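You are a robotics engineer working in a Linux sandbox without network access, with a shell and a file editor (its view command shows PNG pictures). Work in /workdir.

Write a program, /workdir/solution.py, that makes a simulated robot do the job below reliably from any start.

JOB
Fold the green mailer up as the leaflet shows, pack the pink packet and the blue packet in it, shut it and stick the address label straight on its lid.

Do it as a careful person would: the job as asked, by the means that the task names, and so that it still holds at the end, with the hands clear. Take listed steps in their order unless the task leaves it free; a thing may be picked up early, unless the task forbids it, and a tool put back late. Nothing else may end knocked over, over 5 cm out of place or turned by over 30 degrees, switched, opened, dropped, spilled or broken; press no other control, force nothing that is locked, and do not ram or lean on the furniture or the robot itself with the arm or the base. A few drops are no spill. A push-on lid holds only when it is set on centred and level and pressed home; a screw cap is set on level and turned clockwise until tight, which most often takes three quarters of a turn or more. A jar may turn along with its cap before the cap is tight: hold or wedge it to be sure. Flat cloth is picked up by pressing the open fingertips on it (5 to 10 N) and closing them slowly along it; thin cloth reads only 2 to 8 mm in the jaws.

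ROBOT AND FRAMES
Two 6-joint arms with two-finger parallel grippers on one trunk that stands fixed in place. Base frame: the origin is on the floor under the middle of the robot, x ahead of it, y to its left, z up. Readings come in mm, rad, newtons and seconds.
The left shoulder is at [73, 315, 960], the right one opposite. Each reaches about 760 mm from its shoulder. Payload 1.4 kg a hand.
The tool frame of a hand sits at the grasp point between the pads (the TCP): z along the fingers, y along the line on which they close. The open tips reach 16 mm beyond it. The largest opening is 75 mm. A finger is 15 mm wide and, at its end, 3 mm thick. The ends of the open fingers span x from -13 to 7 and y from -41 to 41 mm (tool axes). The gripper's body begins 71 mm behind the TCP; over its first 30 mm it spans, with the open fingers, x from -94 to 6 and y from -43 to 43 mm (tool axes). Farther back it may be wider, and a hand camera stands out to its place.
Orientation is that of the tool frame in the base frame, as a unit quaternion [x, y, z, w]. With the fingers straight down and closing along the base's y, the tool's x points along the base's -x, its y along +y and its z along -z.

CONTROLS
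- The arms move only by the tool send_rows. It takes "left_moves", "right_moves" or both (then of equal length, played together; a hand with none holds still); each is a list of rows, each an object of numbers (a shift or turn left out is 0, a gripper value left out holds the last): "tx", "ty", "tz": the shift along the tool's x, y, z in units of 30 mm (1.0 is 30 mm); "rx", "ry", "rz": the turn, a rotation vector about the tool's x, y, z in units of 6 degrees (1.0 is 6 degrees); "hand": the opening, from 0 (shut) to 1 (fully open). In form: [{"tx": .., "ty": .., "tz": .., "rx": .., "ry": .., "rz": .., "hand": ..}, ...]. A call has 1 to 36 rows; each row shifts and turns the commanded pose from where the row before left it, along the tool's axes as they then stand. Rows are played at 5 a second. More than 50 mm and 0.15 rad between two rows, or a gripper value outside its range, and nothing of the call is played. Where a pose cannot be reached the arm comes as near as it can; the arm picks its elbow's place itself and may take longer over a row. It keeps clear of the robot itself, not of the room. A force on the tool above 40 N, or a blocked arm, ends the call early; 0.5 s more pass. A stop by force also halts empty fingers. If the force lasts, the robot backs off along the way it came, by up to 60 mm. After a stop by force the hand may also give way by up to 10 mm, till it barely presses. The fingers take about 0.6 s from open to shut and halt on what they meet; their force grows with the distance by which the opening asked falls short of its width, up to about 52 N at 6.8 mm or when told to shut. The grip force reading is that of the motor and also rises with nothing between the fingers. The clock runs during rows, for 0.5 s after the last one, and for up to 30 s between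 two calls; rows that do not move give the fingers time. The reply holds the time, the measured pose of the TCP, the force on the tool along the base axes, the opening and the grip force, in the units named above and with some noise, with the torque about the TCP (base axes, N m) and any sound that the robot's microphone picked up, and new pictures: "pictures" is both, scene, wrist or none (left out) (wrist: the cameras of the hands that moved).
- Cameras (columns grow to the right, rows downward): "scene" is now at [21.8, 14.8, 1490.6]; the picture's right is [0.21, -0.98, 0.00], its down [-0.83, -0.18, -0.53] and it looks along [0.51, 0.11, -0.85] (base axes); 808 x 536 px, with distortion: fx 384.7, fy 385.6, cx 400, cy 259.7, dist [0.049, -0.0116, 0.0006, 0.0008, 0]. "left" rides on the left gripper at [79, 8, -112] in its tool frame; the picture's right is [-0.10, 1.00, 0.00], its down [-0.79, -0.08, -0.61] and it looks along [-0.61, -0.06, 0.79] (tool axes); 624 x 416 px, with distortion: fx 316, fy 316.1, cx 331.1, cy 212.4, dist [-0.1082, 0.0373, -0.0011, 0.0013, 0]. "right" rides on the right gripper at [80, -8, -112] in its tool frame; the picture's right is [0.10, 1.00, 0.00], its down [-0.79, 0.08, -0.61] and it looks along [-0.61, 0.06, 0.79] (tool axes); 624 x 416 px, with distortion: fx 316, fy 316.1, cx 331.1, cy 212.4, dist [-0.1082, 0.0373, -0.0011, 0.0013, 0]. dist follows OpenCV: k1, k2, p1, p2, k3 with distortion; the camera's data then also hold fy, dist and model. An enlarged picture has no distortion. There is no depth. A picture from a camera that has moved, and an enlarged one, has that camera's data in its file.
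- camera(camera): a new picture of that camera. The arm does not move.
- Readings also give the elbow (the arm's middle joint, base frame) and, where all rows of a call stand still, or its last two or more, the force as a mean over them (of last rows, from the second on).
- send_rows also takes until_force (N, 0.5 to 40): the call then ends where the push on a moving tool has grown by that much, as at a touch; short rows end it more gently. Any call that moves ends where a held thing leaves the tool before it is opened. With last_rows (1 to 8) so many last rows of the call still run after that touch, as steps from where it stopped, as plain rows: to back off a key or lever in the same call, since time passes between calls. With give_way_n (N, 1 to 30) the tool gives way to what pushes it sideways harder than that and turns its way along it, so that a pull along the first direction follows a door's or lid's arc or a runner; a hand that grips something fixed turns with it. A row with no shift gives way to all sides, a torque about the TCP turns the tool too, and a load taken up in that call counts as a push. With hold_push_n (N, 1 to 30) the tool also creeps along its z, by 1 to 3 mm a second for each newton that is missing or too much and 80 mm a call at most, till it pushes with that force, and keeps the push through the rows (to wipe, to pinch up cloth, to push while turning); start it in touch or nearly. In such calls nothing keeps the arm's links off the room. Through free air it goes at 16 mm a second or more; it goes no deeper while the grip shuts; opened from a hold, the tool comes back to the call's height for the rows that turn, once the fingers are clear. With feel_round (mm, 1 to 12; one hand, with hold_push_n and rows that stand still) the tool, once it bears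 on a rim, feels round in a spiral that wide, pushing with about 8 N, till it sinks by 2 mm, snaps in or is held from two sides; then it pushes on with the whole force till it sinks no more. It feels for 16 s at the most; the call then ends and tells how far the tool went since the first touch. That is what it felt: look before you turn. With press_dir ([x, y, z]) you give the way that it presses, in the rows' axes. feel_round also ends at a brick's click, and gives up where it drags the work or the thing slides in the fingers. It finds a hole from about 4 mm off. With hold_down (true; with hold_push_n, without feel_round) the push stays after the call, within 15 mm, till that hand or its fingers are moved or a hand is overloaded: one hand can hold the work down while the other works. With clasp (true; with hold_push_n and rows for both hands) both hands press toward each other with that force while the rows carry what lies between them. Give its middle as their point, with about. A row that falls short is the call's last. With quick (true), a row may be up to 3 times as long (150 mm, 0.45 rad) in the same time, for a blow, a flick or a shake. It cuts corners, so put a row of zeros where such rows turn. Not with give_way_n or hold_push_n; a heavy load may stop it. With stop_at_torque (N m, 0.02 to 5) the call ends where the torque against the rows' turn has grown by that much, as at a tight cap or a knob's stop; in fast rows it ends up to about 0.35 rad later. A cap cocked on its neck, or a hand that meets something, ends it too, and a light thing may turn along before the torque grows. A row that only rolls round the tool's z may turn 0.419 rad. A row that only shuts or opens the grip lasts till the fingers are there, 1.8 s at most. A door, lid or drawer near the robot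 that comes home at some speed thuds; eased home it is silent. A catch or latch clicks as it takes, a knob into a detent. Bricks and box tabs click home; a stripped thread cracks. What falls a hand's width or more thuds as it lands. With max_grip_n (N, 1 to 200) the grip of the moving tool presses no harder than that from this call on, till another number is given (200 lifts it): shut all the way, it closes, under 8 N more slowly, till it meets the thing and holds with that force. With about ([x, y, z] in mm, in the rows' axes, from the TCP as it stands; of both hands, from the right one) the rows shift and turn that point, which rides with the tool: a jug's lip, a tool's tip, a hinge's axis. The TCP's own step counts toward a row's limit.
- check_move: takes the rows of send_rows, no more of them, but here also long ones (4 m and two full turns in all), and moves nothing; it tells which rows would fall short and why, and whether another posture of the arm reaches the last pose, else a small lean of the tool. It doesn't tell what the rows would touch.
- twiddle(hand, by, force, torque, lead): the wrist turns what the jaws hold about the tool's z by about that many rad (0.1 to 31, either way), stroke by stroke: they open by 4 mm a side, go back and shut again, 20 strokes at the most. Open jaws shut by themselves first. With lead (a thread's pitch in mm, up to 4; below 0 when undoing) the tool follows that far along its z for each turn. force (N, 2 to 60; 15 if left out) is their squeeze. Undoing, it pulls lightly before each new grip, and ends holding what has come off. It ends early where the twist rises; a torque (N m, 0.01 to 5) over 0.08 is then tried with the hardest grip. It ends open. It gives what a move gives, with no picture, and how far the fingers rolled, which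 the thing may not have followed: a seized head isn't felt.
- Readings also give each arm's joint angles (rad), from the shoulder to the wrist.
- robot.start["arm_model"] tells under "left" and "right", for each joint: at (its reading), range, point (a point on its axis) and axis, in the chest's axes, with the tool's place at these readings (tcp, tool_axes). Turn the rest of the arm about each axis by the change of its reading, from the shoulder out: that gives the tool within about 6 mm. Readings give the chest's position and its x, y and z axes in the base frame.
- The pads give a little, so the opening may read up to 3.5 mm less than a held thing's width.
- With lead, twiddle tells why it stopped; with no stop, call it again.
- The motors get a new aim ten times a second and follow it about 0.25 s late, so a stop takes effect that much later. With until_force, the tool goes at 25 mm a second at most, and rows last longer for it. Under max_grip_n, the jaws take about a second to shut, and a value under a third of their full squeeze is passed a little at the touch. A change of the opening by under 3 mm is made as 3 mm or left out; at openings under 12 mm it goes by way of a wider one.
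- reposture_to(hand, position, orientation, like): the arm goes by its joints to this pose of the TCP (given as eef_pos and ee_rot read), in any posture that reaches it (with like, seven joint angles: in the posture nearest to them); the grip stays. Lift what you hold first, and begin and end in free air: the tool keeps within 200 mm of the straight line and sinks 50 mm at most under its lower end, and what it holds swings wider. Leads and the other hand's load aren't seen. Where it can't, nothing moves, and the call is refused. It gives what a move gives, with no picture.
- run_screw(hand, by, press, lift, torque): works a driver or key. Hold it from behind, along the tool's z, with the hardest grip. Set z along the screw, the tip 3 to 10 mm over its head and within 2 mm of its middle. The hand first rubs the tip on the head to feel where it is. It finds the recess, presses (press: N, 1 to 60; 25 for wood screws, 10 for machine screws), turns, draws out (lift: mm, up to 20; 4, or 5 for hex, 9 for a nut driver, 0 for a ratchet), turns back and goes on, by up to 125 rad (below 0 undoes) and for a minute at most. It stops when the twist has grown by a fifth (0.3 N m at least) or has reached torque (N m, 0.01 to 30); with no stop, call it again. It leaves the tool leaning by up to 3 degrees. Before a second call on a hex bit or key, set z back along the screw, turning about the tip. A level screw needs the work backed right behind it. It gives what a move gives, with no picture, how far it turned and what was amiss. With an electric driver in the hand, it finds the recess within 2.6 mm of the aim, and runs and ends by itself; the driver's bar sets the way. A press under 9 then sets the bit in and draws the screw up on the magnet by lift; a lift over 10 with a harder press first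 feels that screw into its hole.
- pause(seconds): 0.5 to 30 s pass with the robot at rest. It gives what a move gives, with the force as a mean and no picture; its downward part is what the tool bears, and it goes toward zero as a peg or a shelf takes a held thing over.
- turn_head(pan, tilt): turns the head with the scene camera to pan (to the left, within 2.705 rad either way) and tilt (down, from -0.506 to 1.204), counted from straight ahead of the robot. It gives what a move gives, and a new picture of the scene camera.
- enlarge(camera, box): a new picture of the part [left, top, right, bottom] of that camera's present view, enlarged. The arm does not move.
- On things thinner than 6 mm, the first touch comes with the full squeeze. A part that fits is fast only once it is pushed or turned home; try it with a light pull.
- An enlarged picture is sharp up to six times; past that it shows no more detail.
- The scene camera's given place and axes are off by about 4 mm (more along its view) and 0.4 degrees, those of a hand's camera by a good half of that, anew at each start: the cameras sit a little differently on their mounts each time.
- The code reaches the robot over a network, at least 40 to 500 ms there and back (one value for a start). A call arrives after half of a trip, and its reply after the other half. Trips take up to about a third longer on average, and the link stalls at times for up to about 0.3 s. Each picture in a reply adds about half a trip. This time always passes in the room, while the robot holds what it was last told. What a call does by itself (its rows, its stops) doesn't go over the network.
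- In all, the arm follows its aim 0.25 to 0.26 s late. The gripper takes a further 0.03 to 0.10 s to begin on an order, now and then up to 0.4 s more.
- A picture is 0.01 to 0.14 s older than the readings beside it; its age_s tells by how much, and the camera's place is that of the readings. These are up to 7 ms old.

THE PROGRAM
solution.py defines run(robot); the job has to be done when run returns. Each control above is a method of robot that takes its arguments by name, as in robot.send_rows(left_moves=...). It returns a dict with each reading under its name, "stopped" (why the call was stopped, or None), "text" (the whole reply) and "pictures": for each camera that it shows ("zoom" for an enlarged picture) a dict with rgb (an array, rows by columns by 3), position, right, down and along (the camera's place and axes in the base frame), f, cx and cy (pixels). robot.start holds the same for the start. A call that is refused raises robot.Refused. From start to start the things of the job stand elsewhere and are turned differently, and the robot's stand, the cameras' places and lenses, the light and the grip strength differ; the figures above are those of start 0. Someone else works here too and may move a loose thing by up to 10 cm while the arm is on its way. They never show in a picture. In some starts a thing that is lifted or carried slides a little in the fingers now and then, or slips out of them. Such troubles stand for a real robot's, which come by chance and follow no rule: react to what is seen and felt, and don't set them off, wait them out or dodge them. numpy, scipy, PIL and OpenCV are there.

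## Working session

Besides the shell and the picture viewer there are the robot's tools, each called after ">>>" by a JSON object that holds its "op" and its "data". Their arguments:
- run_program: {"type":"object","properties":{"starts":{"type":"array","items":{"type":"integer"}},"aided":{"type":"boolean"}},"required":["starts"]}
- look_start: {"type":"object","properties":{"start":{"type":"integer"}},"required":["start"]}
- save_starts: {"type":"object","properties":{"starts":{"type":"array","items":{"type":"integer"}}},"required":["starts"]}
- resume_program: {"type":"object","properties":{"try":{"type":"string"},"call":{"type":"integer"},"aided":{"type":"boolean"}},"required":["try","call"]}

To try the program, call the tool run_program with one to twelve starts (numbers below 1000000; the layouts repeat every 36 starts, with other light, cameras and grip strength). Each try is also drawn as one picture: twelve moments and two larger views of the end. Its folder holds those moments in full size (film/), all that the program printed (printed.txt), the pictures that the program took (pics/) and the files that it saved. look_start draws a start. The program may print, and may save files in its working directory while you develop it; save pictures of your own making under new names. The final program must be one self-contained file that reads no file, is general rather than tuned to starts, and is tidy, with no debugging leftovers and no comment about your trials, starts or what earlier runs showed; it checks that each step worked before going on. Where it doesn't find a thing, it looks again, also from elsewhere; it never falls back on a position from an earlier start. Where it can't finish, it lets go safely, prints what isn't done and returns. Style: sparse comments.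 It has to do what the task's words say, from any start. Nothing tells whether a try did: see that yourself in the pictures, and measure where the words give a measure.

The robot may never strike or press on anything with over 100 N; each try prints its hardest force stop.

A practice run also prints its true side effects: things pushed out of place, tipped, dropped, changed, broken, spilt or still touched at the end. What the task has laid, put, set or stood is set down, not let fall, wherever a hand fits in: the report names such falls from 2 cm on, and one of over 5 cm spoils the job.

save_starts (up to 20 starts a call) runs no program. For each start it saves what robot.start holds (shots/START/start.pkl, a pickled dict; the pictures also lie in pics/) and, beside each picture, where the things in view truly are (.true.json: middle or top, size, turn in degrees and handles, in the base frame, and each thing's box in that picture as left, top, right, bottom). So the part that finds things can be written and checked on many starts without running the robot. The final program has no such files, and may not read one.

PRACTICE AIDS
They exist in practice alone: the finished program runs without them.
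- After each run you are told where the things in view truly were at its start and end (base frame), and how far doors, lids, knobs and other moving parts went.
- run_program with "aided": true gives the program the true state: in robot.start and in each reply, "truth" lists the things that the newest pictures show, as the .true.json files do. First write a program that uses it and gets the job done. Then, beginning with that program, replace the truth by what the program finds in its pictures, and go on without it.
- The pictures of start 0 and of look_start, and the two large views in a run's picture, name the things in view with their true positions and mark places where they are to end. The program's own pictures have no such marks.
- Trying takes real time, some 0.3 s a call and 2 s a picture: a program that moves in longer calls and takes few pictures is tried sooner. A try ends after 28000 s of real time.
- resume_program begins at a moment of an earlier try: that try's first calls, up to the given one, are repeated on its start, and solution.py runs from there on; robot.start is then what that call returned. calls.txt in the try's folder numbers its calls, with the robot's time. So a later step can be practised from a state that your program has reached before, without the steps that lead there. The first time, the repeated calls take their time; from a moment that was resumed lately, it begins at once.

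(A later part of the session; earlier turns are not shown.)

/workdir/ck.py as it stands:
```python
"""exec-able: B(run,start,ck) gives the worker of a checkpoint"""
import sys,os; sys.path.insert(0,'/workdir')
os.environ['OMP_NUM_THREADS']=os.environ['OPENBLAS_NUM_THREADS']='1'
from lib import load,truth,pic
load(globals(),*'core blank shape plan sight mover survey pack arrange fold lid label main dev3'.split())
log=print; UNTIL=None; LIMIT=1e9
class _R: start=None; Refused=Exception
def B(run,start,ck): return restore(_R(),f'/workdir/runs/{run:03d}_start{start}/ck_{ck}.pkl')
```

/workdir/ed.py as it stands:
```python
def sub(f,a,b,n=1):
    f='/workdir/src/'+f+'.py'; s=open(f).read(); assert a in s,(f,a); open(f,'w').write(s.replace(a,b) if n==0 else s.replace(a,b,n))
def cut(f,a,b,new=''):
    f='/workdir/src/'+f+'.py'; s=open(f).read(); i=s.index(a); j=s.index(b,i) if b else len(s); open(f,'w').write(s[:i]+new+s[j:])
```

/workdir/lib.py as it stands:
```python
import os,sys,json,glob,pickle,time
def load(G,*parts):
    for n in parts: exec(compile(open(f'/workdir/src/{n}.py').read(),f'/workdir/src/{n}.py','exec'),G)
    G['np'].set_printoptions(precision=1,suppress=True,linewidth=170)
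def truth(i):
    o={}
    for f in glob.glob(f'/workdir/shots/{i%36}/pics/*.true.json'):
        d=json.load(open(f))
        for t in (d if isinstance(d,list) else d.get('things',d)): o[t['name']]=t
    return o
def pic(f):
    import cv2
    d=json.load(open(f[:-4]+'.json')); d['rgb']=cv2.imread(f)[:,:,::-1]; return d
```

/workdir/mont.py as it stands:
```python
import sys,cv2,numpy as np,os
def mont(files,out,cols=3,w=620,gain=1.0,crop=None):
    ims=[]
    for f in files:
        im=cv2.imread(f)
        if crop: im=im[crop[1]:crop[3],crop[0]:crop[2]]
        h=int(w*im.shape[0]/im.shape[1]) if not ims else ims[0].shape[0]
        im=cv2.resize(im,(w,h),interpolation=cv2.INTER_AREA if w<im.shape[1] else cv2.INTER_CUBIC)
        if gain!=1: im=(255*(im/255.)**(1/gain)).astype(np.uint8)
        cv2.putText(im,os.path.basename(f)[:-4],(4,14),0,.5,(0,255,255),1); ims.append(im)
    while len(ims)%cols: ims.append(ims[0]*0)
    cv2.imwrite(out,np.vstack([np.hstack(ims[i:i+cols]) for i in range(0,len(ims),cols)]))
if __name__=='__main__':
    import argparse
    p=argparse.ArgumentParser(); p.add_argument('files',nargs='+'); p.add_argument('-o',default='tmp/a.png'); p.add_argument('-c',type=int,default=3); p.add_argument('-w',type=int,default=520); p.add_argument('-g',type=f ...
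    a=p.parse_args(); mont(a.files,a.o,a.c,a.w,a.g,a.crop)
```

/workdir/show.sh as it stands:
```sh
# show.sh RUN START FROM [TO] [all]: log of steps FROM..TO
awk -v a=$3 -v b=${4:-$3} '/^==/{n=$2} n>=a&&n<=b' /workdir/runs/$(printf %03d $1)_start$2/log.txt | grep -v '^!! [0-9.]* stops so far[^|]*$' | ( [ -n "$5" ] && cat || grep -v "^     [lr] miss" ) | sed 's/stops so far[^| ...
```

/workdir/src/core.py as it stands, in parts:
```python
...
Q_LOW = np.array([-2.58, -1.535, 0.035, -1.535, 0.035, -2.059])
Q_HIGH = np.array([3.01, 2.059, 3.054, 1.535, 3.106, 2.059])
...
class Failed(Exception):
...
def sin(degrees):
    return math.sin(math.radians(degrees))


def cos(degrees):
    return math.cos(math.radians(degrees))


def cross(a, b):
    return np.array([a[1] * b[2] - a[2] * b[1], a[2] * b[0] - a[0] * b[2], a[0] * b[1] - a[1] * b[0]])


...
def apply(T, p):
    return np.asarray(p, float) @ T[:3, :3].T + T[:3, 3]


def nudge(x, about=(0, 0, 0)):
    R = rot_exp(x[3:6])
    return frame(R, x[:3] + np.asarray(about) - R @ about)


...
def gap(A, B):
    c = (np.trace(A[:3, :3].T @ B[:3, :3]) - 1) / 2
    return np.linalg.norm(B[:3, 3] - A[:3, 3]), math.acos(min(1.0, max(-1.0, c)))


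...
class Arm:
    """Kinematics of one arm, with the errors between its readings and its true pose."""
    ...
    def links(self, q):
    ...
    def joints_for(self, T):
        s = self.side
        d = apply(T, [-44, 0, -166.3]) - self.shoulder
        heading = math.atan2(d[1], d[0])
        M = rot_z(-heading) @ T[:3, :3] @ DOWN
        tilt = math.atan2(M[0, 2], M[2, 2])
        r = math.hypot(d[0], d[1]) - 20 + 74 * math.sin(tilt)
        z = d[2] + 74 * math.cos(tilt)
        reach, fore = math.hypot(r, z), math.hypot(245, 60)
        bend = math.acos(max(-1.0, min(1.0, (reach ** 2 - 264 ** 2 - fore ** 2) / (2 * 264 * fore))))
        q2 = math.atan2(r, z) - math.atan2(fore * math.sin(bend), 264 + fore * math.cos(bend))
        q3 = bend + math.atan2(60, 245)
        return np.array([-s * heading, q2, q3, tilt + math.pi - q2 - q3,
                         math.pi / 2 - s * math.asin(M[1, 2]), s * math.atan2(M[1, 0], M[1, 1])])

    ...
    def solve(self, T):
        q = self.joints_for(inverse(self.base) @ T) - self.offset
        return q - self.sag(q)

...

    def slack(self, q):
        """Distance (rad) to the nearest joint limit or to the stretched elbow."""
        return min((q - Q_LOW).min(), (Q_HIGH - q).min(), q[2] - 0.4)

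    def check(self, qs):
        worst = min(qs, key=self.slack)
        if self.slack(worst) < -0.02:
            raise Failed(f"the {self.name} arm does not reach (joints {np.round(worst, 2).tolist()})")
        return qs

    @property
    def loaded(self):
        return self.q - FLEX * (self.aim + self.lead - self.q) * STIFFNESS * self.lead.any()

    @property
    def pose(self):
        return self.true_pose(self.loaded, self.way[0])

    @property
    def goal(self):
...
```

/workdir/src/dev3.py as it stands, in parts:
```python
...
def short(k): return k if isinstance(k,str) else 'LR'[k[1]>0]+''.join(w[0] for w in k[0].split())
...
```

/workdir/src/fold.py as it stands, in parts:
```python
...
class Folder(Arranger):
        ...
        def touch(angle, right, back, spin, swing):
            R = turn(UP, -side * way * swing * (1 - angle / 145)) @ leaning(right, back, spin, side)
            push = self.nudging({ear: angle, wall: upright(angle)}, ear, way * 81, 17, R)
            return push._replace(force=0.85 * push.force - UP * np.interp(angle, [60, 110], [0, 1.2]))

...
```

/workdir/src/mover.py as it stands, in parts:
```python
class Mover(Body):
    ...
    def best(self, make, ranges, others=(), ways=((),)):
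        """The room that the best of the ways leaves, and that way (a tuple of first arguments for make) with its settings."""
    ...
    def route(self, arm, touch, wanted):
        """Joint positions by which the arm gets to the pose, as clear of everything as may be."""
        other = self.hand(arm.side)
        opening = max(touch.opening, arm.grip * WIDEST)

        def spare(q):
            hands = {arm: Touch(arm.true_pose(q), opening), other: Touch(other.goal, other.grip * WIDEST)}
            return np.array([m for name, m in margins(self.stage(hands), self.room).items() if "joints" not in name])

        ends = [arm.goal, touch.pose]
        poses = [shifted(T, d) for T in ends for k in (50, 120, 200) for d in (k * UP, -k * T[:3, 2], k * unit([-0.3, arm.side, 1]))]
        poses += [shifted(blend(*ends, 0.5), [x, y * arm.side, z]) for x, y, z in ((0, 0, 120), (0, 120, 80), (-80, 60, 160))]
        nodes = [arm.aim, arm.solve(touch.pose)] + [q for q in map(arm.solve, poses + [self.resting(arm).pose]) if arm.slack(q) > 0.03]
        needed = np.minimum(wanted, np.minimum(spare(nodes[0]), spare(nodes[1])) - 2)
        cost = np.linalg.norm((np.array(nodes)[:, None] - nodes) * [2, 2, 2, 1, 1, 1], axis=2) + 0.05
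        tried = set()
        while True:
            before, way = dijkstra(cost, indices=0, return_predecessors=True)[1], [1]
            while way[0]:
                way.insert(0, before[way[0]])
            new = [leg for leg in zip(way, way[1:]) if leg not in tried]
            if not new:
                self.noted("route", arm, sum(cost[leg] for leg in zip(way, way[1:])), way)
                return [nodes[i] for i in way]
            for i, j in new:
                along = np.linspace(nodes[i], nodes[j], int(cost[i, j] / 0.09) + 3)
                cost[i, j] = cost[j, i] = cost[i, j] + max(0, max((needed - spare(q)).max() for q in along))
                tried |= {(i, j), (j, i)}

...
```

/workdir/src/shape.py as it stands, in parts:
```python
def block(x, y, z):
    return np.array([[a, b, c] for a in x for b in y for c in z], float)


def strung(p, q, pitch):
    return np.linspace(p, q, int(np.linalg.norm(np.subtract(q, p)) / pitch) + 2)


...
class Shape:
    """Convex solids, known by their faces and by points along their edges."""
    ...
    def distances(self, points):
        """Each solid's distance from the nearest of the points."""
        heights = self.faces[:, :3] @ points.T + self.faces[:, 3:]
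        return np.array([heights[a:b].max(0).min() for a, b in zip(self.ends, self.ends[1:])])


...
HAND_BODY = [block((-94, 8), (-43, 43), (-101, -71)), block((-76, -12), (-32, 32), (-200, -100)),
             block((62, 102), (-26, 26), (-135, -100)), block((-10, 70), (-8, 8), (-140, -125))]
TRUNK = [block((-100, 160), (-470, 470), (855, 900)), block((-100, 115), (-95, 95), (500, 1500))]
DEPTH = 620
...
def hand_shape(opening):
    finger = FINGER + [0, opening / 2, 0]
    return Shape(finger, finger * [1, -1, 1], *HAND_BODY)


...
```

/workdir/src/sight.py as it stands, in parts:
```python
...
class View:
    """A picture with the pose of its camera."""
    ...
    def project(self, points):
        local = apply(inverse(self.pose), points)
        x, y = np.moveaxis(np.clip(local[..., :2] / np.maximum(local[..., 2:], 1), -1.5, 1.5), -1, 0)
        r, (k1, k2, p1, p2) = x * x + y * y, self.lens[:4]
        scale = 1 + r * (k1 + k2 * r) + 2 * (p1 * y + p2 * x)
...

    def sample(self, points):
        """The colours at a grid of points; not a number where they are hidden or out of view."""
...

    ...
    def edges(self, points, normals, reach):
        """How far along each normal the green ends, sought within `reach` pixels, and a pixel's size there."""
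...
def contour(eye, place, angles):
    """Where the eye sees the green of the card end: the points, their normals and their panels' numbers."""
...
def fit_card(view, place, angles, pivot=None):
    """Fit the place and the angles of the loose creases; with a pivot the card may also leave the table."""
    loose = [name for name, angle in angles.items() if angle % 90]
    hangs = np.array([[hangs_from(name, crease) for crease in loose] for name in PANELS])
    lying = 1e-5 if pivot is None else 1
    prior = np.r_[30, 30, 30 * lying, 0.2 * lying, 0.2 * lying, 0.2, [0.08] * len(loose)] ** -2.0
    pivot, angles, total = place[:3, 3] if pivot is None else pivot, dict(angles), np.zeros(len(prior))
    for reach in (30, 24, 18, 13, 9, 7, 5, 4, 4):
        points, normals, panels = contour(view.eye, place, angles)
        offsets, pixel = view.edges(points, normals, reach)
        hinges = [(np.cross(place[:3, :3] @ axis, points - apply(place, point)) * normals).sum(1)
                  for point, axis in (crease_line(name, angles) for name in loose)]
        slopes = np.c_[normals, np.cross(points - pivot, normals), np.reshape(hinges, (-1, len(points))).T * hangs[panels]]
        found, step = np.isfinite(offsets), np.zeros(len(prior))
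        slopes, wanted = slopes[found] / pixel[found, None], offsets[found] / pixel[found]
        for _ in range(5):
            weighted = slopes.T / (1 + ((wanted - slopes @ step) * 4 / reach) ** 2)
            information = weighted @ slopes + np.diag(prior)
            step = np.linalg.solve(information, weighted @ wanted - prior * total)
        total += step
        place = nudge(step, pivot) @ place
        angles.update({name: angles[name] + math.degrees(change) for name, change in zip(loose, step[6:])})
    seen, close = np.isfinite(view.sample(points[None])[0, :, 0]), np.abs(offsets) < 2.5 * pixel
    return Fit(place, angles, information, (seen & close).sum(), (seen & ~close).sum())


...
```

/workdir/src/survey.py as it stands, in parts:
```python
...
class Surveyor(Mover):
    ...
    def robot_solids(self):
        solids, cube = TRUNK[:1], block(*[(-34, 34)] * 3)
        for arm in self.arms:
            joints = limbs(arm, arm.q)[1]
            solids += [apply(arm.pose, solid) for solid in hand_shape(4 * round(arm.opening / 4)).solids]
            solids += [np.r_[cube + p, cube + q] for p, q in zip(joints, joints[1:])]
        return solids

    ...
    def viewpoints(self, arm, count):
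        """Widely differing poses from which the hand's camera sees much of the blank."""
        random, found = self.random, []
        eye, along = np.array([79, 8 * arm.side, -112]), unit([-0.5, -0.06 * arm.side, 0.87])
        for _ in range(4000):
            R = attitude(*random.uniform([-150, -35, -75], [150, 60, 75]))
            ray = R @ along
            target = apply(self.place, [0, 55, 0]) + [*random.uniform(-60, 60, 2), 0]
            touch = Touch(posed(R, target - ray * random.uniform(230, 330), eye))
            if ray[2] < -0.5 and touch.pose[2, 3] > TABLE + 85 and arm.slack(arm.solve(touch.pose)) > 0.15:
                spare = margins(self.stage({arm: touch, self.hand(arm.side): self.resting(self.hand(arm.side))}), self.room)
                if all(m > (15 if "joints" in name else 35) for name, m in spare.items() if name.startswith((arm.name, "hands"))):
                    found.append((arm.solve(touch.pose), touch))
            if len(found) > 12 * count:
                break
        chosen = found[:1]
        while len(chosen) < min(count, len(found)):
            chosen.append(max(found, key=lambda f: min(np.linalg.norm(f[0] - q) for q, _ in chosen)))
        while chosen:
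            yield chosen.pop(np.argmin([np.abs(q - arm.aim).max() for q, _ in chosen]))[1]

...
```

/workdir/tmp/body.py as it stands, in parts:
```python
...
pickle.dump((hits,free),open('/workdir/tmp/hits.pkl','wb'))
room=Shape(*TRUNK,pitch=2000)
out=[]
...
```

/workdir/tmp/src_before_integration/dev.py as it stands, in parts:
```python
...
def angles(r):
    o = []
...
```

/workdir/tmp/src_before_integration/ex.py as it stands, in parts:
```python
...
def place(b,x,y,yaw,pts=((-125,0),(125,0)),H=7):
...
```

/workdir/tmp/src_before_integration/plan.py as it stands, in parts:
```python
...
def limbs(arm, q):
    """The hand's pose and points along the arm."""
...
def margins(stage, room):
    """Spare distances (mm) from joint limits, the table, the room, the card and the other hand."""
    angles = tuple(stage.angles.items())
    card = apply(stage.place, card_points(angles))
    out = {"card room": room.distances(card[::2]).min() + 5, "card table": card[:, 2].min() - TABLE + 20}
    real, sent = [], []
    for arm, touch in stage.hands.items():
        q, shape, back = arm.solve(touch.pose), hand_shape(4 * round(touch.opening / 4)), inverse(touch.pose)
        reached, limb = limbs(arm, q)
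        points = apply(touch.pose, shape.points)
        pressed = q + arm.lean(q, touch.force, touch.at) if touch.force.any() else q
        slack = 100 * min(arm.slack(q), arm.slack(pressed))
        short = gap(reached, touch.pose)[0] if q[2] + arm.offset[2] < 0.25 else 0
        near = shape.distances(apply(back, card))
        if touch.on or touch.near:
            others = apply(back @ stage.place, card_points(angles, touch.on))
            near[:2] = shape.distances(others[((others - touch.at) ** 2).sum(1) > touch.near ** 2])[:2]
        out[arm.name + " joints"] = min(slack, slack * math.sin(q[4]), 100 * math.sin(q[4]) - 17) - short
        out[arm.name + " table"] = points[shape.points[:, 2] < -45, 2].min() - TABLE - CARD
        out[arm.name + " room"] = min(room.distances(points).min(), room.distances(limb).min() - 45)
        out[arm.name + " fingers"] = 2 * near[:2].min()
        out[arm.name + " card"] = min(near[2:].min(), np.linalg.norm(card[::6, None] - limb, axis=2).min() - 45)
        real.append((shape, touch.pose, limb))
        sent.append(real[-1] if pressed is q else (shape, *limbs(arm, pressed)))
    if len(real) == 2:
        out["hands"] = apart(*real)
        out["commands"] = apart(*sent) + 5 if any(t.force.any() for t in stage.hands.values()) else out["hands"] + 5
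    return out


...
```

```bash
cd /workdir && cat > tmp/body2.py <<'E'
exec(open('/workdir/ck.py').read())
hits,free=pickle.load(open('/workdir/tmp/hits.pkl','rb'))
ang=np.linspace(0,2*np.pi,13)[:-1]
cyl=np.array([[-44+35*np.cos(a),35*np.sin(a),z] for a in ang for z in np.linspace(-100,-200,8)])
P={o:np.concatenate([Shape(s,pitch=12).points for s in hand_shape(76*o).solids[:3]]+[cyl]) for o in (0,1)}
pts=np.concatenate([apply(T,P[o]) for o,T in free]); pts=pts[pts[:,0]<260]
zs=np.arange(740,1060,20); ys=np.arange(-560,161,40)
print('     '+' '.join('%4d'%y for y in ys))
for z in zs[::-1]:
    s=pts[(pts[:,2]>=z)&(pts[:,2]<z+20)]
    print('%4d '%z+' '.join('%4d'%min(s[(s[:,1]>=y)&(s[:,1]<y+40),0],default=0) for y in ys))
E
python3 tmp/body2.py
```

```text
     -560 -520 -480 -440 -400 -360 -320 -280 -240 -200 -160 -120  -80  -40    0   40   80  120  160
1040  103   75   39   70   76  124  100   74   99   31   27   29   18   50   39   46   87   53  139
1020   80   30   51   41   92  126   89   70  109   22    9   17    9   58   34   38   37   63  140
1000   45   12   81   33  108  115   93   82   58   13    6    7   -2   60   50   59   58   83  115
 980   41   24    8   14  111  116  108   97   74   49   30   -3    8   68   65   78   78   86  115
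 960   60   44   21   47  110  114  117  124  105   73   52   37   33   65   73   85   93  111  118
 940   65   57   57  101  106  110  117  116  108   87   78   70   61   63   78   79   95  100  130
 920   47   60   83   96  116  110  117  119  120  106   82   76   66   55   86   90  107  115  163
 900   27   69   85   91  117  111  113  115  117  114   97   68   59   73   76   76  118  124  179
 880   23   58  110  108  126  114  119  114  116  133  111   86   67   89   85   81  126  136  162
 860   45   79   68  131  134  143  142  135  137  137  134  118   90  118  105  131  137  145  159
 840   68   58   74  140  154  154  153  159  149  149  148  147  142  150  150  145  148  153  167
 820   65   60   95  153  151  152  152  152  155  155  145  151  150  149  153  148  149  148  172
 800   87   98  102  138  157  153  151  148  154  152  147  154  150  145  151  145  153  149  182
 780   99  112  130  133  154  153  153  154  147  150  152  149  147  150  151  155  142  163  194
 760  100  112  118  131  151  152  149  147  142  153  148  148  149  149  150  150  145  183  198
 740  102  105  122  138  147  172  147  155  143  155  147  148  146  148  147  151  166  189    0
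```

```bash
cd /workdir && cat > tmp/body3.py <<'E'
exec(open('/workdir/ck.py').read())
hits,free=pickle.load(open('/workdir/tmp/hits.pkl','rb'))
A=Arm('right')
room=Shape(block((-100,150),(-420,420),(0,860)),block((0,112),(-352,-248),(860,1010)),block((-100,0),(-60,60),(860,1500)),pitch=2000)
def ds(o,T):
    sh=hand_shape(76*o); _,limb=limbs(A,A.joints_for(T))
    return np.array([room.distances(apply(T,Shape(s,pitch=8).points)) for s in sh.solids]+[room.distances(strung(limb[0],limb[1],8))-35,room.distances(strung(limb[1],limb[3],8))-35])
from functools import cache
SH={o:[Shape(s,pitch=8).points for s in hand_shape(76*o).solids] for o in(0,1)}
def ds(o,T):
    _,limb=limbs(A,A.joints_for(T))
    return np.array([room.distances(apply(T,p)) for p in SH[o]]+[room.distances(strung(limb[0],limb[1],8))-35,room.distances(strung(limb[1],limb[3],8))-35])
out=np.array([ds(o,T) for o,T,d in hits]); k=out.reshape(len(out),-1).argmin(1)
for i in np.unique(k):
    s=out.reshape(len(out),-1)[k==i,i]; print('part',i//3,'body',i%3,len(s),np.percentile(s,[0,10,50,90,100]))
for (o,T,d),v in zip(hits,out):
    if v.min()>16: print(o,T[:3,3],v.min(0),v.argmin(0),np.round(A.joints_for(T),2).tolist())
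E
python3 tmp/body3.py
```

```text
part 0 body 0 87 [-7.7 -1.7  4.7 12.  15.8]
part 1 body 0 32 [-4.8 -3.7  4.6 13.4 15.2]
part 2 body 0 20 [-6.   2.3  7.3 10.6 11.1]
part 2 body 1 1 [1.1 1.1 1.1 1.1 1.1]
part 3 body 0 10 [-6.5 -5.5  0.1  3.3  4.2]
part 4 body 0 172 [-32.6 -12.   -0.7   6.7  11.6]
part 4 body 1 20 [-26.2 -22.  -10.8   0.8   4.4]
part 6 body 0 19 [-10.5  -7.1  -2.8  11.7  26.6]
part 6 body 1 3 [-20.  -18.4 -11.9  -4.5  -2.6]
part 7 body 0 3 [ 6.5  8.1 14.4 20.2 21.6]
part 7 body 1 4 [-11.9  -9.3  -1.2   7.1   9.8]
0 [367.9  -7.4 741.4] [ 21.6  84.  170.5] [7 7 7] [0.87, 0.87, 2.49, -1.37, 1.87, 0.1]
1 [369.   20.5 739. ] [ 26.6  89.2 176.6] [6 6 6] [0.86, 0.97, 2.43, -1.49, 1.83, 0.41]
```

```bash
cd /workdir && cat > tmp/body4.py <<'E'
exec(open('/workdir/ck.py').read())
hits,free=pickle.load(open('/workdir/tmp/hits.pkl','rb'))
A=Arm('right')
def box(p,c=(150,420,860)):
    d=np.c_[p[:,0]-c[0],np.abs(p[:,1])-c[1],p[:,2]-c[2]]
    return (np.linalg.norm(np.maximum(d,0),axis=1)+np.minimum(d.max(1),0)).min()
SH={o:np.concatenate([Shape(s,pitch=8).points for s in hand_shape(76*o).solids[:3]]) for o in(0,1)}
CAM=Shape(HAND_BODY[2],pitch=8).points
def ds(o,T,c):
    _,limb=limbs(A,A.joints_for(T))
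    return np.array([box(apply(T,SH[o]),c),box(apply(T,strung([-44,0,-100],[-44,0,-166],6)),c)-35,box(apply(T,CAM),c),box(strung(limb[0],limb[1],8),c)-35,box(strung(limb[1],limb[3],8),c)-35])
for c in ((150,420,860),(150,420,845),(145,420,850)):
  out=np.array([ds(o,T,c) for o,T,d in hits]); k=out.argmin(1); print(c)
  for i in np.unique(k):
    s=out[k==i,i]; print(' part',i,len(s),np.percentile(s,[0,10,25,50,75,90,100]))
s=[(round(v[2]),apply(T,[82,0,-117]).round().tolist()) for (o,T,d),v,j in zip(hits,out,k) if j==2]; s.sort(); print(s[::8])
E
python3 tmp/body4.py
```

```text
(150, 420, 860)
 part 0 159 [-7.7 -1.5  1.7  5.7 10.3 14.1 60.5]
 part 1 5 [2.2 2.2 2.2 2.8 4.1 5.6 6.7]
 part 2 188 [-32.6 -11.6  -6.    0.1   4.2   7.5  61.7]
 part 3 19 [-0.7  3.5  7.3 12.5 20.9 24.7 26.6]
(150, 420, 845)
 part 0 170 [-7.7 -1.1  3.7  8.1 12.  16.2 73.5]
 part 1 5 [10.1 10.7 11.5 11.6 11.9 12.2 12.4]
 part 2 181 [-32.6  -8.8  -1.7   3.3   6.6  10.5  49.3]
 part 3 15 [ 6.1 10.3 13.7 16.3 29.5 30.4 30.6]
(145, 420, 850)
 part 0 163 [-2.7  3.8  7.6 12.1 15.7 19.8 70.3]
 part 1 4 [11.7 11.9 12.2 12.5 12.7 12.7 12.7]
 part 2 186 [-27.6  -6.1   0.2   6.3  10.   13.2  71.7]
 part 3 18 [ 8.3 12.5 17.6 19.4 30.8 31.5 32.8]
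[(-28, [154.0, -210.0, 739.0]), (-14, [166.0, -119.0, 770.0]), (-6, [87.0, -446.0, 841.0]), (-4, [118.0, -189.0, 875.0]), (-3, [175.0, -130.0, 858.0]), (-1, [177.0, -32.0, 851.0]), (0, [181.0, -275.0, 822.0]), (2, [178.0, -340.0, 862.0]), (3, [181.0, -419.0, 817.0]), (4, [182.0, -43.0, 851.0]), (5, [181.0, -42.0, 847.0]), (6, [181.0, -314.0, 869.0]), (7, [169.0, -123.0, 870.0]), (7, [185.0, -87.0, 867.0]), (8, [183.0, -331.0, 834.0]), (8, [189.0, 165.0, 797.0]), (9, [184.0, 36.0, 822.0]), (10, [176.0, -229.0, 872.0]), (11, [184.0, -237.0, 851.0]), (12, [183.0, -368.0, 816.0]), (13, [183.0, -80.0, 790.0]), (14, [185.0, -356.0, 832.0]), (17, [180.0, -293.0, 862.0]), (44, [138.0, -255.0, 929.0])]
```

```bash
cd /workdir && cat lib.py && cat > tmp/t.py <<'E'
exec(open('/workdir/ck.py').read())
b=B(78,5,1)
import glob; f=sorted(glob.glob('/workdir/runs/078_start5/pics/*.png'))[:6]; print(f)
p=pic([x for x in f if 'scene' in x][-1]); v=View(p,b.sight)
im=p['rgb'][:,:,::-1].copy()
for (x,y,z),c in(((150,420,855),(0,0,255)),((160,470,900),(255,0,0))):
    q=v.project(np.concatenate([strung([50,y,z],[x,y,z],20),strung([x,y,z],[x,-y,z],20),strung([x,-y,z],[50,-y,z],20)]))
    cv2.polylines(im,[q.astype(np.int32)],False,c,1)
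cv2.imwrite('/workdir/tmp/a.png',im)
E
python3 tmp/t.py
```

```text
import os,sys,json,glob,pickle,time
def load(G,*parts):
    for n in parts: exec(compile(open(f'/workdir/src/{n}.py').read(),f'/workdir/src/{n}.py','exec'),G)
    G['np'].set_printoptions(precision=1,suppress=True,linewidth=170)
def truth(i):
    o={}
    for f in glob.glob(f'/workdir/shots/{i%36}/pics/*.true.json'):
        d=json.load(open(f))
        for t in (d if isinstance(d,list) else d.get('things',d)): o[t['name']]=t
    return o
def pic(f):
    import cv2
    d=json.load(open(f[:-4]+'.json')); d['rgb']=cv2.imread(f)[:,:,::-1]; return d
['/workdir/runs/078_start5/pics/000_left.png', '/workdir/runs/078_start5/pics/000_right.png', '/workdir/runs/078_start5/pics/000_scene.png', '/workdir/runs/078_start5/pics/001_scene.png', '/workdir/runs/078_start5/pics/005_zoom.png', '/workdir/runs/078_start5/pics/006_zoom.png']
```

View /workdir/tmp/a.png

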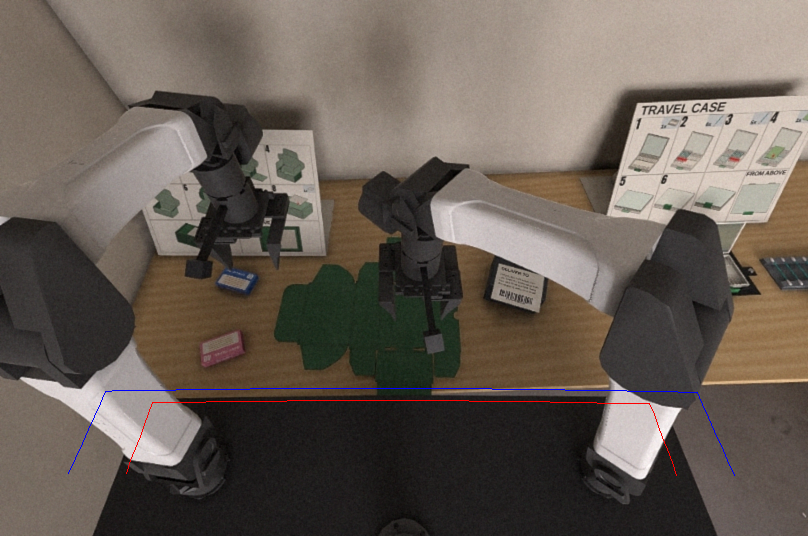

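```bash
cd /workdir && cat > tmp/e.py <<'E'
exec(open('/workdir/ed.py').read())
sub('shape','TRUNK = [block((-100, 160), (-470, 470), (855, 900)), block((-100, 115), (-95, 95), (500, 1500))]',
 'TRUNK = Shape(block((-100, 150), (-425, 425), (0, 855)), block((-100, 100), (-350, 350), (855, 1010)), pitch=2000)')
sub('mover','Shape(*TRUNK, ','Shape(*TRUNK.solids, ')
sub('survey','TRUNK[:1], block','[block((-100, 153), (-450, 450), (855, 890))], block')
sub('core','bend = math.acos(max(-1.0, min(1.0, ','bend = math.acos(max(-1.0, min(0.995, ')
cut('core','    def slack(self, q):','    @property\n    def loaded','''    def slack(self, q):
        """Distance (rad) to the nearest joint limit."""
        return min((q - Q_LOW).min(), (Q_HIGH - q).min())

    def stretch(self, q):
        """How much farther (mm) the arm could reach."""
        return 64.5 * max(0, q[2] + min(0, self.offset[2]) - 0.24) ** 2

    def at_ease(self, q, slack):
        return self.slack(q) > slack and self.stretch(q) > 3

    def check(self, qs):
        if min(map(self.slack, qs)) < -0.025:
            raise Failed(f"the {self.name} arm does not reach")
        return qs

''')
sub('mover','if arm.slack(q) > 0.03]','if arm.at_ease(q, 0.03)]')
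sub('survey','arm.slack(arm.solve(touch.pose)) > 0.15','arm.at_ease(arm.solve(touch.pose), 0.15)')
sub('plan','''        short = gap(reached, touch.pose)[0] if q[2] + arm.offset[2] < 0.25 else 0
''','''        stretch = min(arm.stretch(q), arm.stretch(pressed) + 3) - (gap(reached, touch.pose)[0] if arm.stretch(q) < 0.7 else 0)
        command, joints = arm.links(pressed)
''')
sub('plan','''min(slack, slack * math.sin(q[4]), 100 * math.sin(q[4]) - 17) - short
''','''min(2 * slack, slack * math.sin(q[4]), 100 * math.sin(q[4]) - 17, stretch - 6)
        out[arm.name + " trunk"] = min(TRUNK.distances(apply(command, shape.points)).min() - 17, TRUNK.distances(joints[2:]).min() - 62)
''')
E
python3 tmp/e.py; sh show.sh 78 0 13 30 | cut -c1-170 | head -60; ls runs/078_start0 | grep s08
```

```text
== 13 pack the pink packet | call 406 t 910.3 real 1323 cpu 41
  look s072 254 82 [392, 0, 740] -86 true [397, 2, 741] -86 
  find s073 pink [410, 412, 749] 113 1.58 true [414, 411, 749] 113
  find s074 pink [410, 412, 749] 112 1.58 true [414, 411, 749] 113
  plan carry the pink packet [-1, 180, 0, 21, 13, 5, 32] {}
  hover s075 pink [412, 410, 749] 112 1.47 true [414, 411, 749] 113
* s076 set [397, 2, 741] -86  open [49.6, 0.0]
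  find s077 pink [399, -30, 757] -176 1.08 true [403, -29, 752] -177
  look s078 246 79 [392, 0, 740] -86 true [397, 2, 741] -86 
  look s079 255 81 [391, 3, 740] -87 true [397, 2, 741] -86 
== 14 pack the blue packet | call 429 t 950.6 real 1369 cpu 42
  look s080 261 75 [391, 3, 740] -87 true [397, 2, 741] -86 
  find s081 blue [558, 435, 749] 93 1.48 true [561, 435, 749] -86
  find s082 blue [557, 435, 749] 93 1.48 true [561, 435, 749] -86
  plan carry the blue packet [-1, 0, 0, 21, 13, 5, 32] {}
  hover s083 blue [559, 431, 749] 93 1.19 true [561, 435, 749] -86
* s084 set [397, 2, 741] -86  open [49.4, 0.0]
  find s085 blue [417, 21, 757] 39 0.18 true [398, 36, 752] -178
  find s086 blue [419, 28, 749] -152 0.16 true [398, 36, 752] -178
  find s087 blue [219, 28, 749] 4 0.00 true [398, 36, 752] -178
  find s088 blue [219, 28, 749] 4 0.00 true [398, 36, 752] -178
  find s089 blue [407, 17, 749] 4 0.11 true [398, 36, 752] -178
  find s090 blue [399, 23, 749] 160 0.10 true [398, 36, 752] -178
  find s091 blue [399, 38, 749] 178 0.18 true [398, 36, 752] -178
  find s092 blue [355, 32, 749] 76 0.10 true [398, 36, 752] -178
  find s093 blue [431, 27, 749] -128 0.15 true [398, 36, 752] -178
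  find s094 blue [401, 23, 749] -152 0.11 true [398, 36, 752] -178
FAILED the blue packet is not to be seen
* s095 failed [397, 2, 741] -86  open [0.0, 0.0]
  look s096 265 60 [392, 1, 740] -86 true [397, 2, 741] -86 
== 15 pack the blue packet | call 467 t 1020.4 real 1439 cpu 45
  look s097 265 60 [392, 2, 740] -87 true [397, 2, 741] -86 
  find s098 blue [419, 23, 757] 39 0.17 true [398, 36, 752] -178
  find s099 blue [437, 25, 749] 64 0.15 true [398, 36, 752] -178
  find s100 blue [219, 28, 749] 4 0.00 true [398, 36, 752] -178
  find s101 blue [219, 28, 749] 4 0.00 true [398, 36, 752] -178
  find s102 blue [431, 23, 749] 172 0.12 true [398, 36, 752] -178
  find s103 blue [397, 25, 749] -164 0.11 true [398, 36, 752] -178
  find s104 blue [403, 36, 749] 178 0.19 true [398, 36, 752] -178
  find s105 blue [355, 30, 749] 76 0.10 true [398, 36, 752] -178
  find s106 blue [431, 27, 749] 52 0.15 true [398, 36, 752] -178
  find s107 blue [403, 25, 749] -158 0.14 true [398, 36, 752] -178
FAILED the blue packet is not to be seen
* s108 failed [397, 2, 741] -86  open [0.0, 0.0]
  look s109 245 79 [392, 3, 740] -87 true [397, 2, 741] -86 
== 16 pack the blue packet | call 487 t 1048.9 real 1465 cpu 46
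  look s110 263 60 [392, 3, 740] -87 true [397, 2, 741] -86 
  find s111 blue [421, 25, 757] -135 0.18 true [398, 36, 752] -178
  find s112 blue [445, 27, 749] 76 0.15 true [398, 36, 752] -178
  find s113 blue [219, 28, 749] 4 0.00 true [398, 36, 752] -178
  find s114 blue [219, 28, 749] 4 0.00 true [398, 36, 752] -178
  find s115 blue [407, 19, 749] 4 0.11 true [398, 36, 752] -178
  find s116 blue [401, 23, 749] 160 0.10 true [398, 36, 752] -178
  find s117 blue [397, 35, 749] -176 0.17 true [398, 36, 752] -178
  find s118 blue [357, 33, 749] 76 0.11 true [398, 36, 752] -178
  find s119 blue [431, 25, 749] -128 0.16 true [398, 36, 752] -178
  find s120 blue [401, 25, 749] -152 0.13 true [398, 36, 752] -178
FAILED the blue packet is not to be seen
* s121 failed [397, 2, 741] -86  open [0.0, 0.0]
  look s122 253 71 [392, 3, 740] -87 true [397, 2, 741] -86 
s080_look.jpg
s081_find.jpg
s082_find.jpg
s083_hover.jpg
s084_set.jpg
s085_find.jpg
s086_find.jpg
s087_find.jpg
s088_find.jpg
s089_find.jpg
```

```bash
cd /workdir && python3 mont.py runs/078_start0/s080_look.jpg runs/078_start0/s085_find.jpg runs/078_start0/s084_set.jpg runs/078_start0/s091_find.jpg -c 2 -w 600
```

```text
(no output)
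```

View /workdir/tmp/a.png

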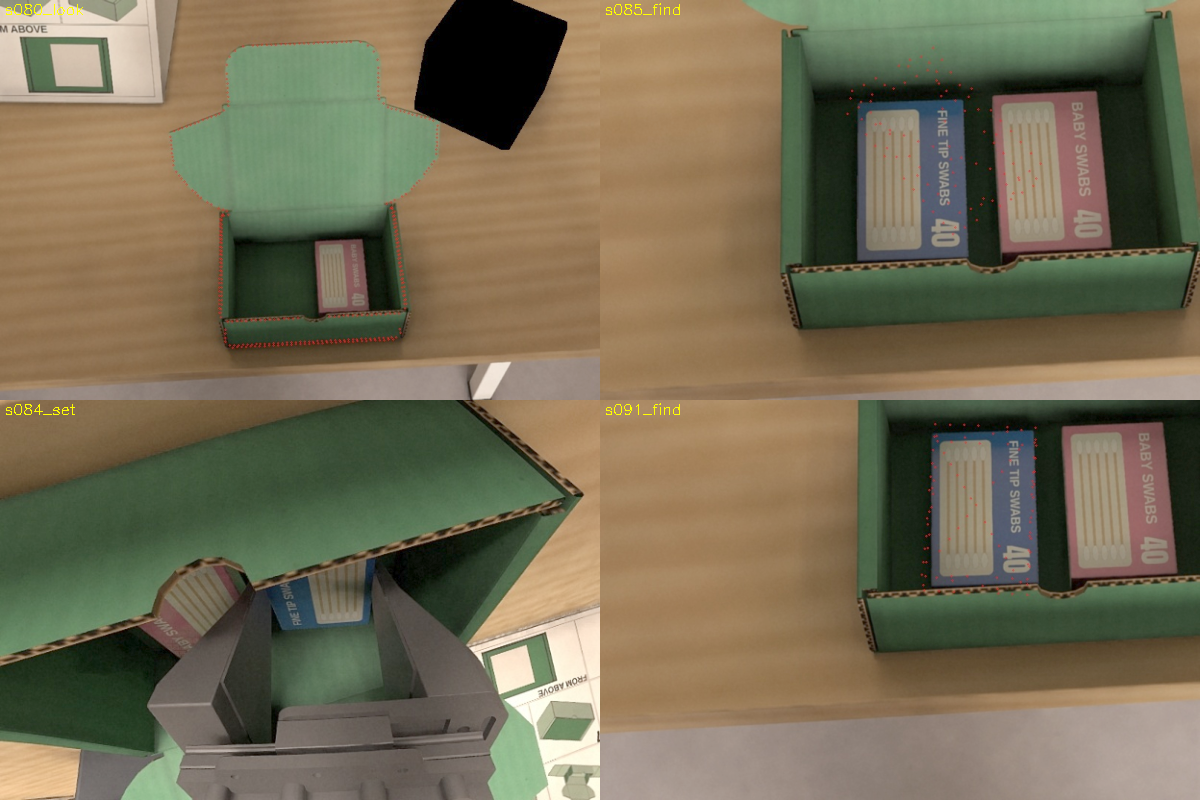

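```bash
cd /workdir && cat >> ck.py <<'E'
def zoom_of(run,start,snap):
    """the program's picture that a snap was drawn on"""
    import glob
    d=f'/workdir/runs/{run:03d}_start{start}'; s=cv2.imread(glob.glob(f'{d}/s{snap:03d}_*')[0]); best=None
    from PIL import Image
    for f in sorted(glob.glob(d+'/pics/*.png')):
        if Image.open(f).size==s.shape[1::-1]:
            e=np.abs(cv2.GaussianBlur(cv2.imread(f),(0,0),.7)[::3,::3].astype(int)-s[::3,::3]).mean()
            if best is None or e<best[0]: best=e,f
    return pic(best[1])
def overlay(v,place,angles,k=1):
    im=cv2.resize(np.nan_to_num(v.rgb)[:,:,::-1].astype(np.uint8),None,fx=k,fy=k); P,N,_=contour(v.eye,place,angles); o,px=v.edges(P,N,4)
    for p,ok in zip(v.project(P),np.abs(o)<2.5*px): cv2.circle(im,tuple(int(round((c+.5)*k-.5)) for c in p),1,(255,255,0) if ok else (0,0,255),-1)
    q=v.project(P)*k; a,b=np.maximum(q.min(0)-25,0).astype(int),(q.max(0)+25).astype(int); return im[a[1]:b[1],a[0]:b[0]]
def side_by_side(*ims):
    h=max(i.shape[0] for i in ims); cv2.imwrite('/workdir/tmp/a.png',np.hstack([np.pad(i,((0,h-i.shape[0]),(0,4),(0,0))) for i in ims]))
E
cat > tmp/t.py <<'E'
exec(open('/workdir/ck.py').read())
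b=B(78,0,14); v=View(zoom_of(78,0,80),b.sight); F=fit_card(v,b.place,b.angles); print(F.agreed,F.missed,v.rgb.shape,{short(k):round(a,1) for k,a in F.angles.items() if a!=90})
w=View(zoom_of(78,0,85),b.sight); print(w.sample(np.array([[[395,16,761.],[430,30,761],[372,18,761]]])))
side_by_side(overlay(v,F.place,F.angles,2))
E
python3 tmp/t.py; sh show.sh 78 7 17 22 | cut -c1-220
```

```text
251 85 (539, 808, 3) {'base': 0.0, 'lid': -34.1, 'tuck': 0.0, 'Rw': 0.0, 'Lw': 0.0}
[[[56.9 63.5 81.4]
  [25.1 50.5 72.5]
  [69.5 71.7 78.7]]]
== 17 crease the tuck flap | call 550 t 1239.1 real 1735 cpu 54
  plan crease a flap of the lid [8, 0, 25, 19, 34, 31, 269, 40, 6] {}
  glance s101 218 41 [388, 0, 740] -65 true [384, 6, 741] -64 Li=86(90)
* s102 twisted [386, 5, 742] -65 Lw=57 lid=-36 tuck=100 open [2.0, 2.0]
  look s103 300 31 [390, -1, 740] -65 true [386, 5, 741] -65 Li=86(90) Lw=57 tuck=55
== 18 fold the right wing in | call 574 t 1294.5 real 1837 cpu 56
  plan flatten a wing [9, 41, -16, 10, 30, 45, 181, 4] {}
  glance s104 156 11 [385, 39, 740] -106 true [382, 46, 741] -105 Li=86(90)
* s105 pushed [382, 46, 741] -105 Li=86 Rw=132 lid=-34 tuck=55 open [2.0, 63.9]
  look s106 291 21 [388, 44, 740] -104 true [384, 50, 741] -104 Li=86(90) Lw=57
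== 19 fold the left wing in | call 592 t 1343.0 real 1916 cpu 57
  plan flatten a wing [30, -150, 10, 10, 30, 47, 176, 6] {}
  glance s107 206 33 [405, -149, 740] -80 true [403, -143, 742] -80 Li=86
* s108 pushed [403, -143, 741] -80 Lw=132 lid=-34 tuck=55 open [64.3, 2.0]
* s109 swung [408, -144, 743] -78 tilt 1 Li=86 Lw=172 Rw=103 lid=44 tuck=55 open [6.6, 0.0]
  plan let the lid go [32, -3, 12] {}
  look s110 226 90 [401, -4, 740] -74 true [399, 2, 741] -73 Li=86 Lw=104(80) Rw=103 tuck=55(63)
== 20 stick the label on | call 618 t 1412.8 real 2039 cpu 59
  find s111 label [427, -417, 815] -99 1.21 true [427, -411, 815] -98
  elsewhere stick the label on -48.0 -48.0 [-0. -4. 16.]
  plan stick the label on [-1, 12, 40, 45, 30, 0, 33] {'card table': (-48, 5)}
FAILED there is no room to stick the label on
* s112 failed [399, 2, 741] -73 Li=86 Lw=104 Rw=103 tuck=55 open [0.0, 0.0]
  look s113 179 133 [402, -5, 740] -74 true [399, 2, 741] -73 Li=86 Lw=104(79) Rw=103 tuck=55(63)
  look s114 102 201 [450, 10, 740] -74 true [399, 2, 741] -73 Li=86 Lw=104(82) Rw=103 tuck=55(63)
  look s115 0 235 [490, -296, 740] -80 true [399, 2, 741] -73 Li=86 Lw=104(80) lid=13(133) tuck=55(63)
GAVE UP the left arm does not reach (joints [0.59, 0.52, 1.22, 1.58, 1.48, 0.31])
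```

View /workdir/tmp/a.png

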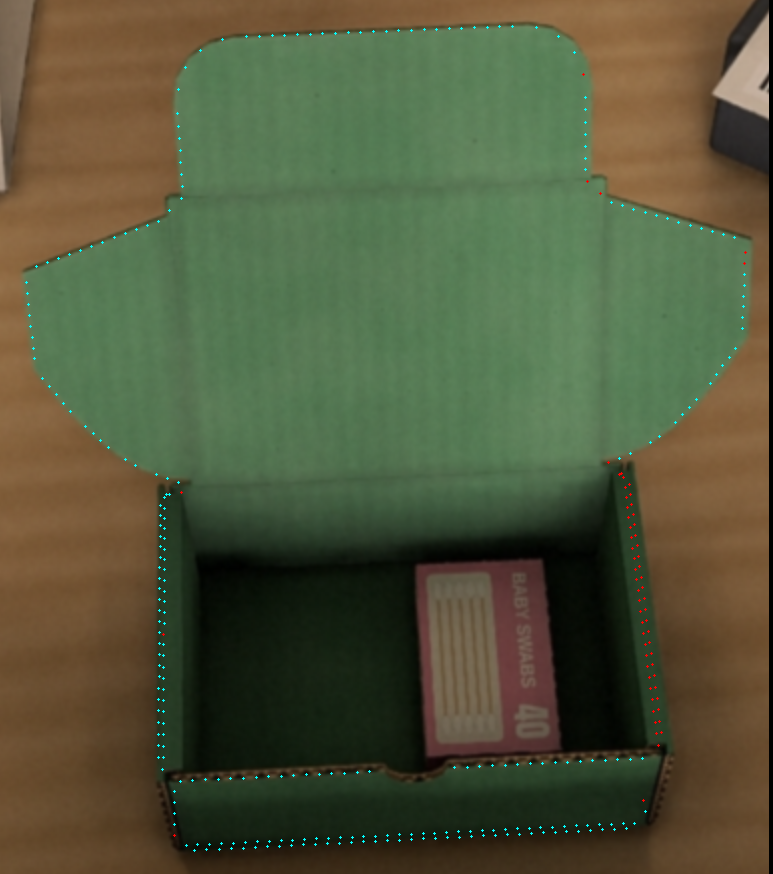

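```bash
cd /workdir && cat > tmp/e.py <<'E'
exec(open('/workdir/ed.py').read())
sub('sight','for reach in (30, 24, 18, 13, 9, 7, 5, 4, 4):','for reach in (30, 24, 18, 13, 9, 7, 7) + (() if pivot is None else (5, 4, 4)):')
sub('sight','''    pivot, angles, total = place[:3, 3] if pivot is None else pivot, dict(angles), np.zeros(len(prior))
''','''    middle, angles, total = place[:3, 3] if pivot is None else pivot, dict(angles), np.zeros(len(prior))
''')
sub('sight','np.cross(points - pivot, normals)','np.cross(points - middle, normals)')
sub('sight','nudge(step, pivot)','nudge(step, middle)')
sub('sight','np.abs(offsets) < 2.5 * pixel','np.abs(offsets) < 0.62 * reach * pixel')
E
python3 tmp/e.py; sed -i 's/v.edges(P,N,4)/v.edges(P,N,7)/; s/<2.5\*px/<4.3*px/' ck.py
cat > tmp/t.py <<'E'
exec(open('/workdir/ck.py').read())
b=B(78,7,20); v=View(zoom_of(78,7,110),b.sight); ims=[]
for A in (b.angles,{**b.angles,'lid':13,'tuck':55,('wing',1):103,('wing',-1):104}):
    F=fit_card(v,b.place,A); print(F.agreed,F.missed,v.rgb.shape,{short(k):round(a,1) for k,a in F.angles.items() if a!=90}); ims.append(overlay(v,F.place,F.angles))
side_by_side(*ims)
E
python3 tmp/t.py
```

```text
268 29 (539, 808, 3) {'base': 0.0, 'lid': 141.6, 'tuck': 63.1, 'Rw': 103.3, 'Lw': 79.4}
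307 16 (539, 808, 3) {'base': 0.0, 'lid': 12.8, 'tuck': 57.0, 'Rw': 103.5, 'Lw': 103.0}
```

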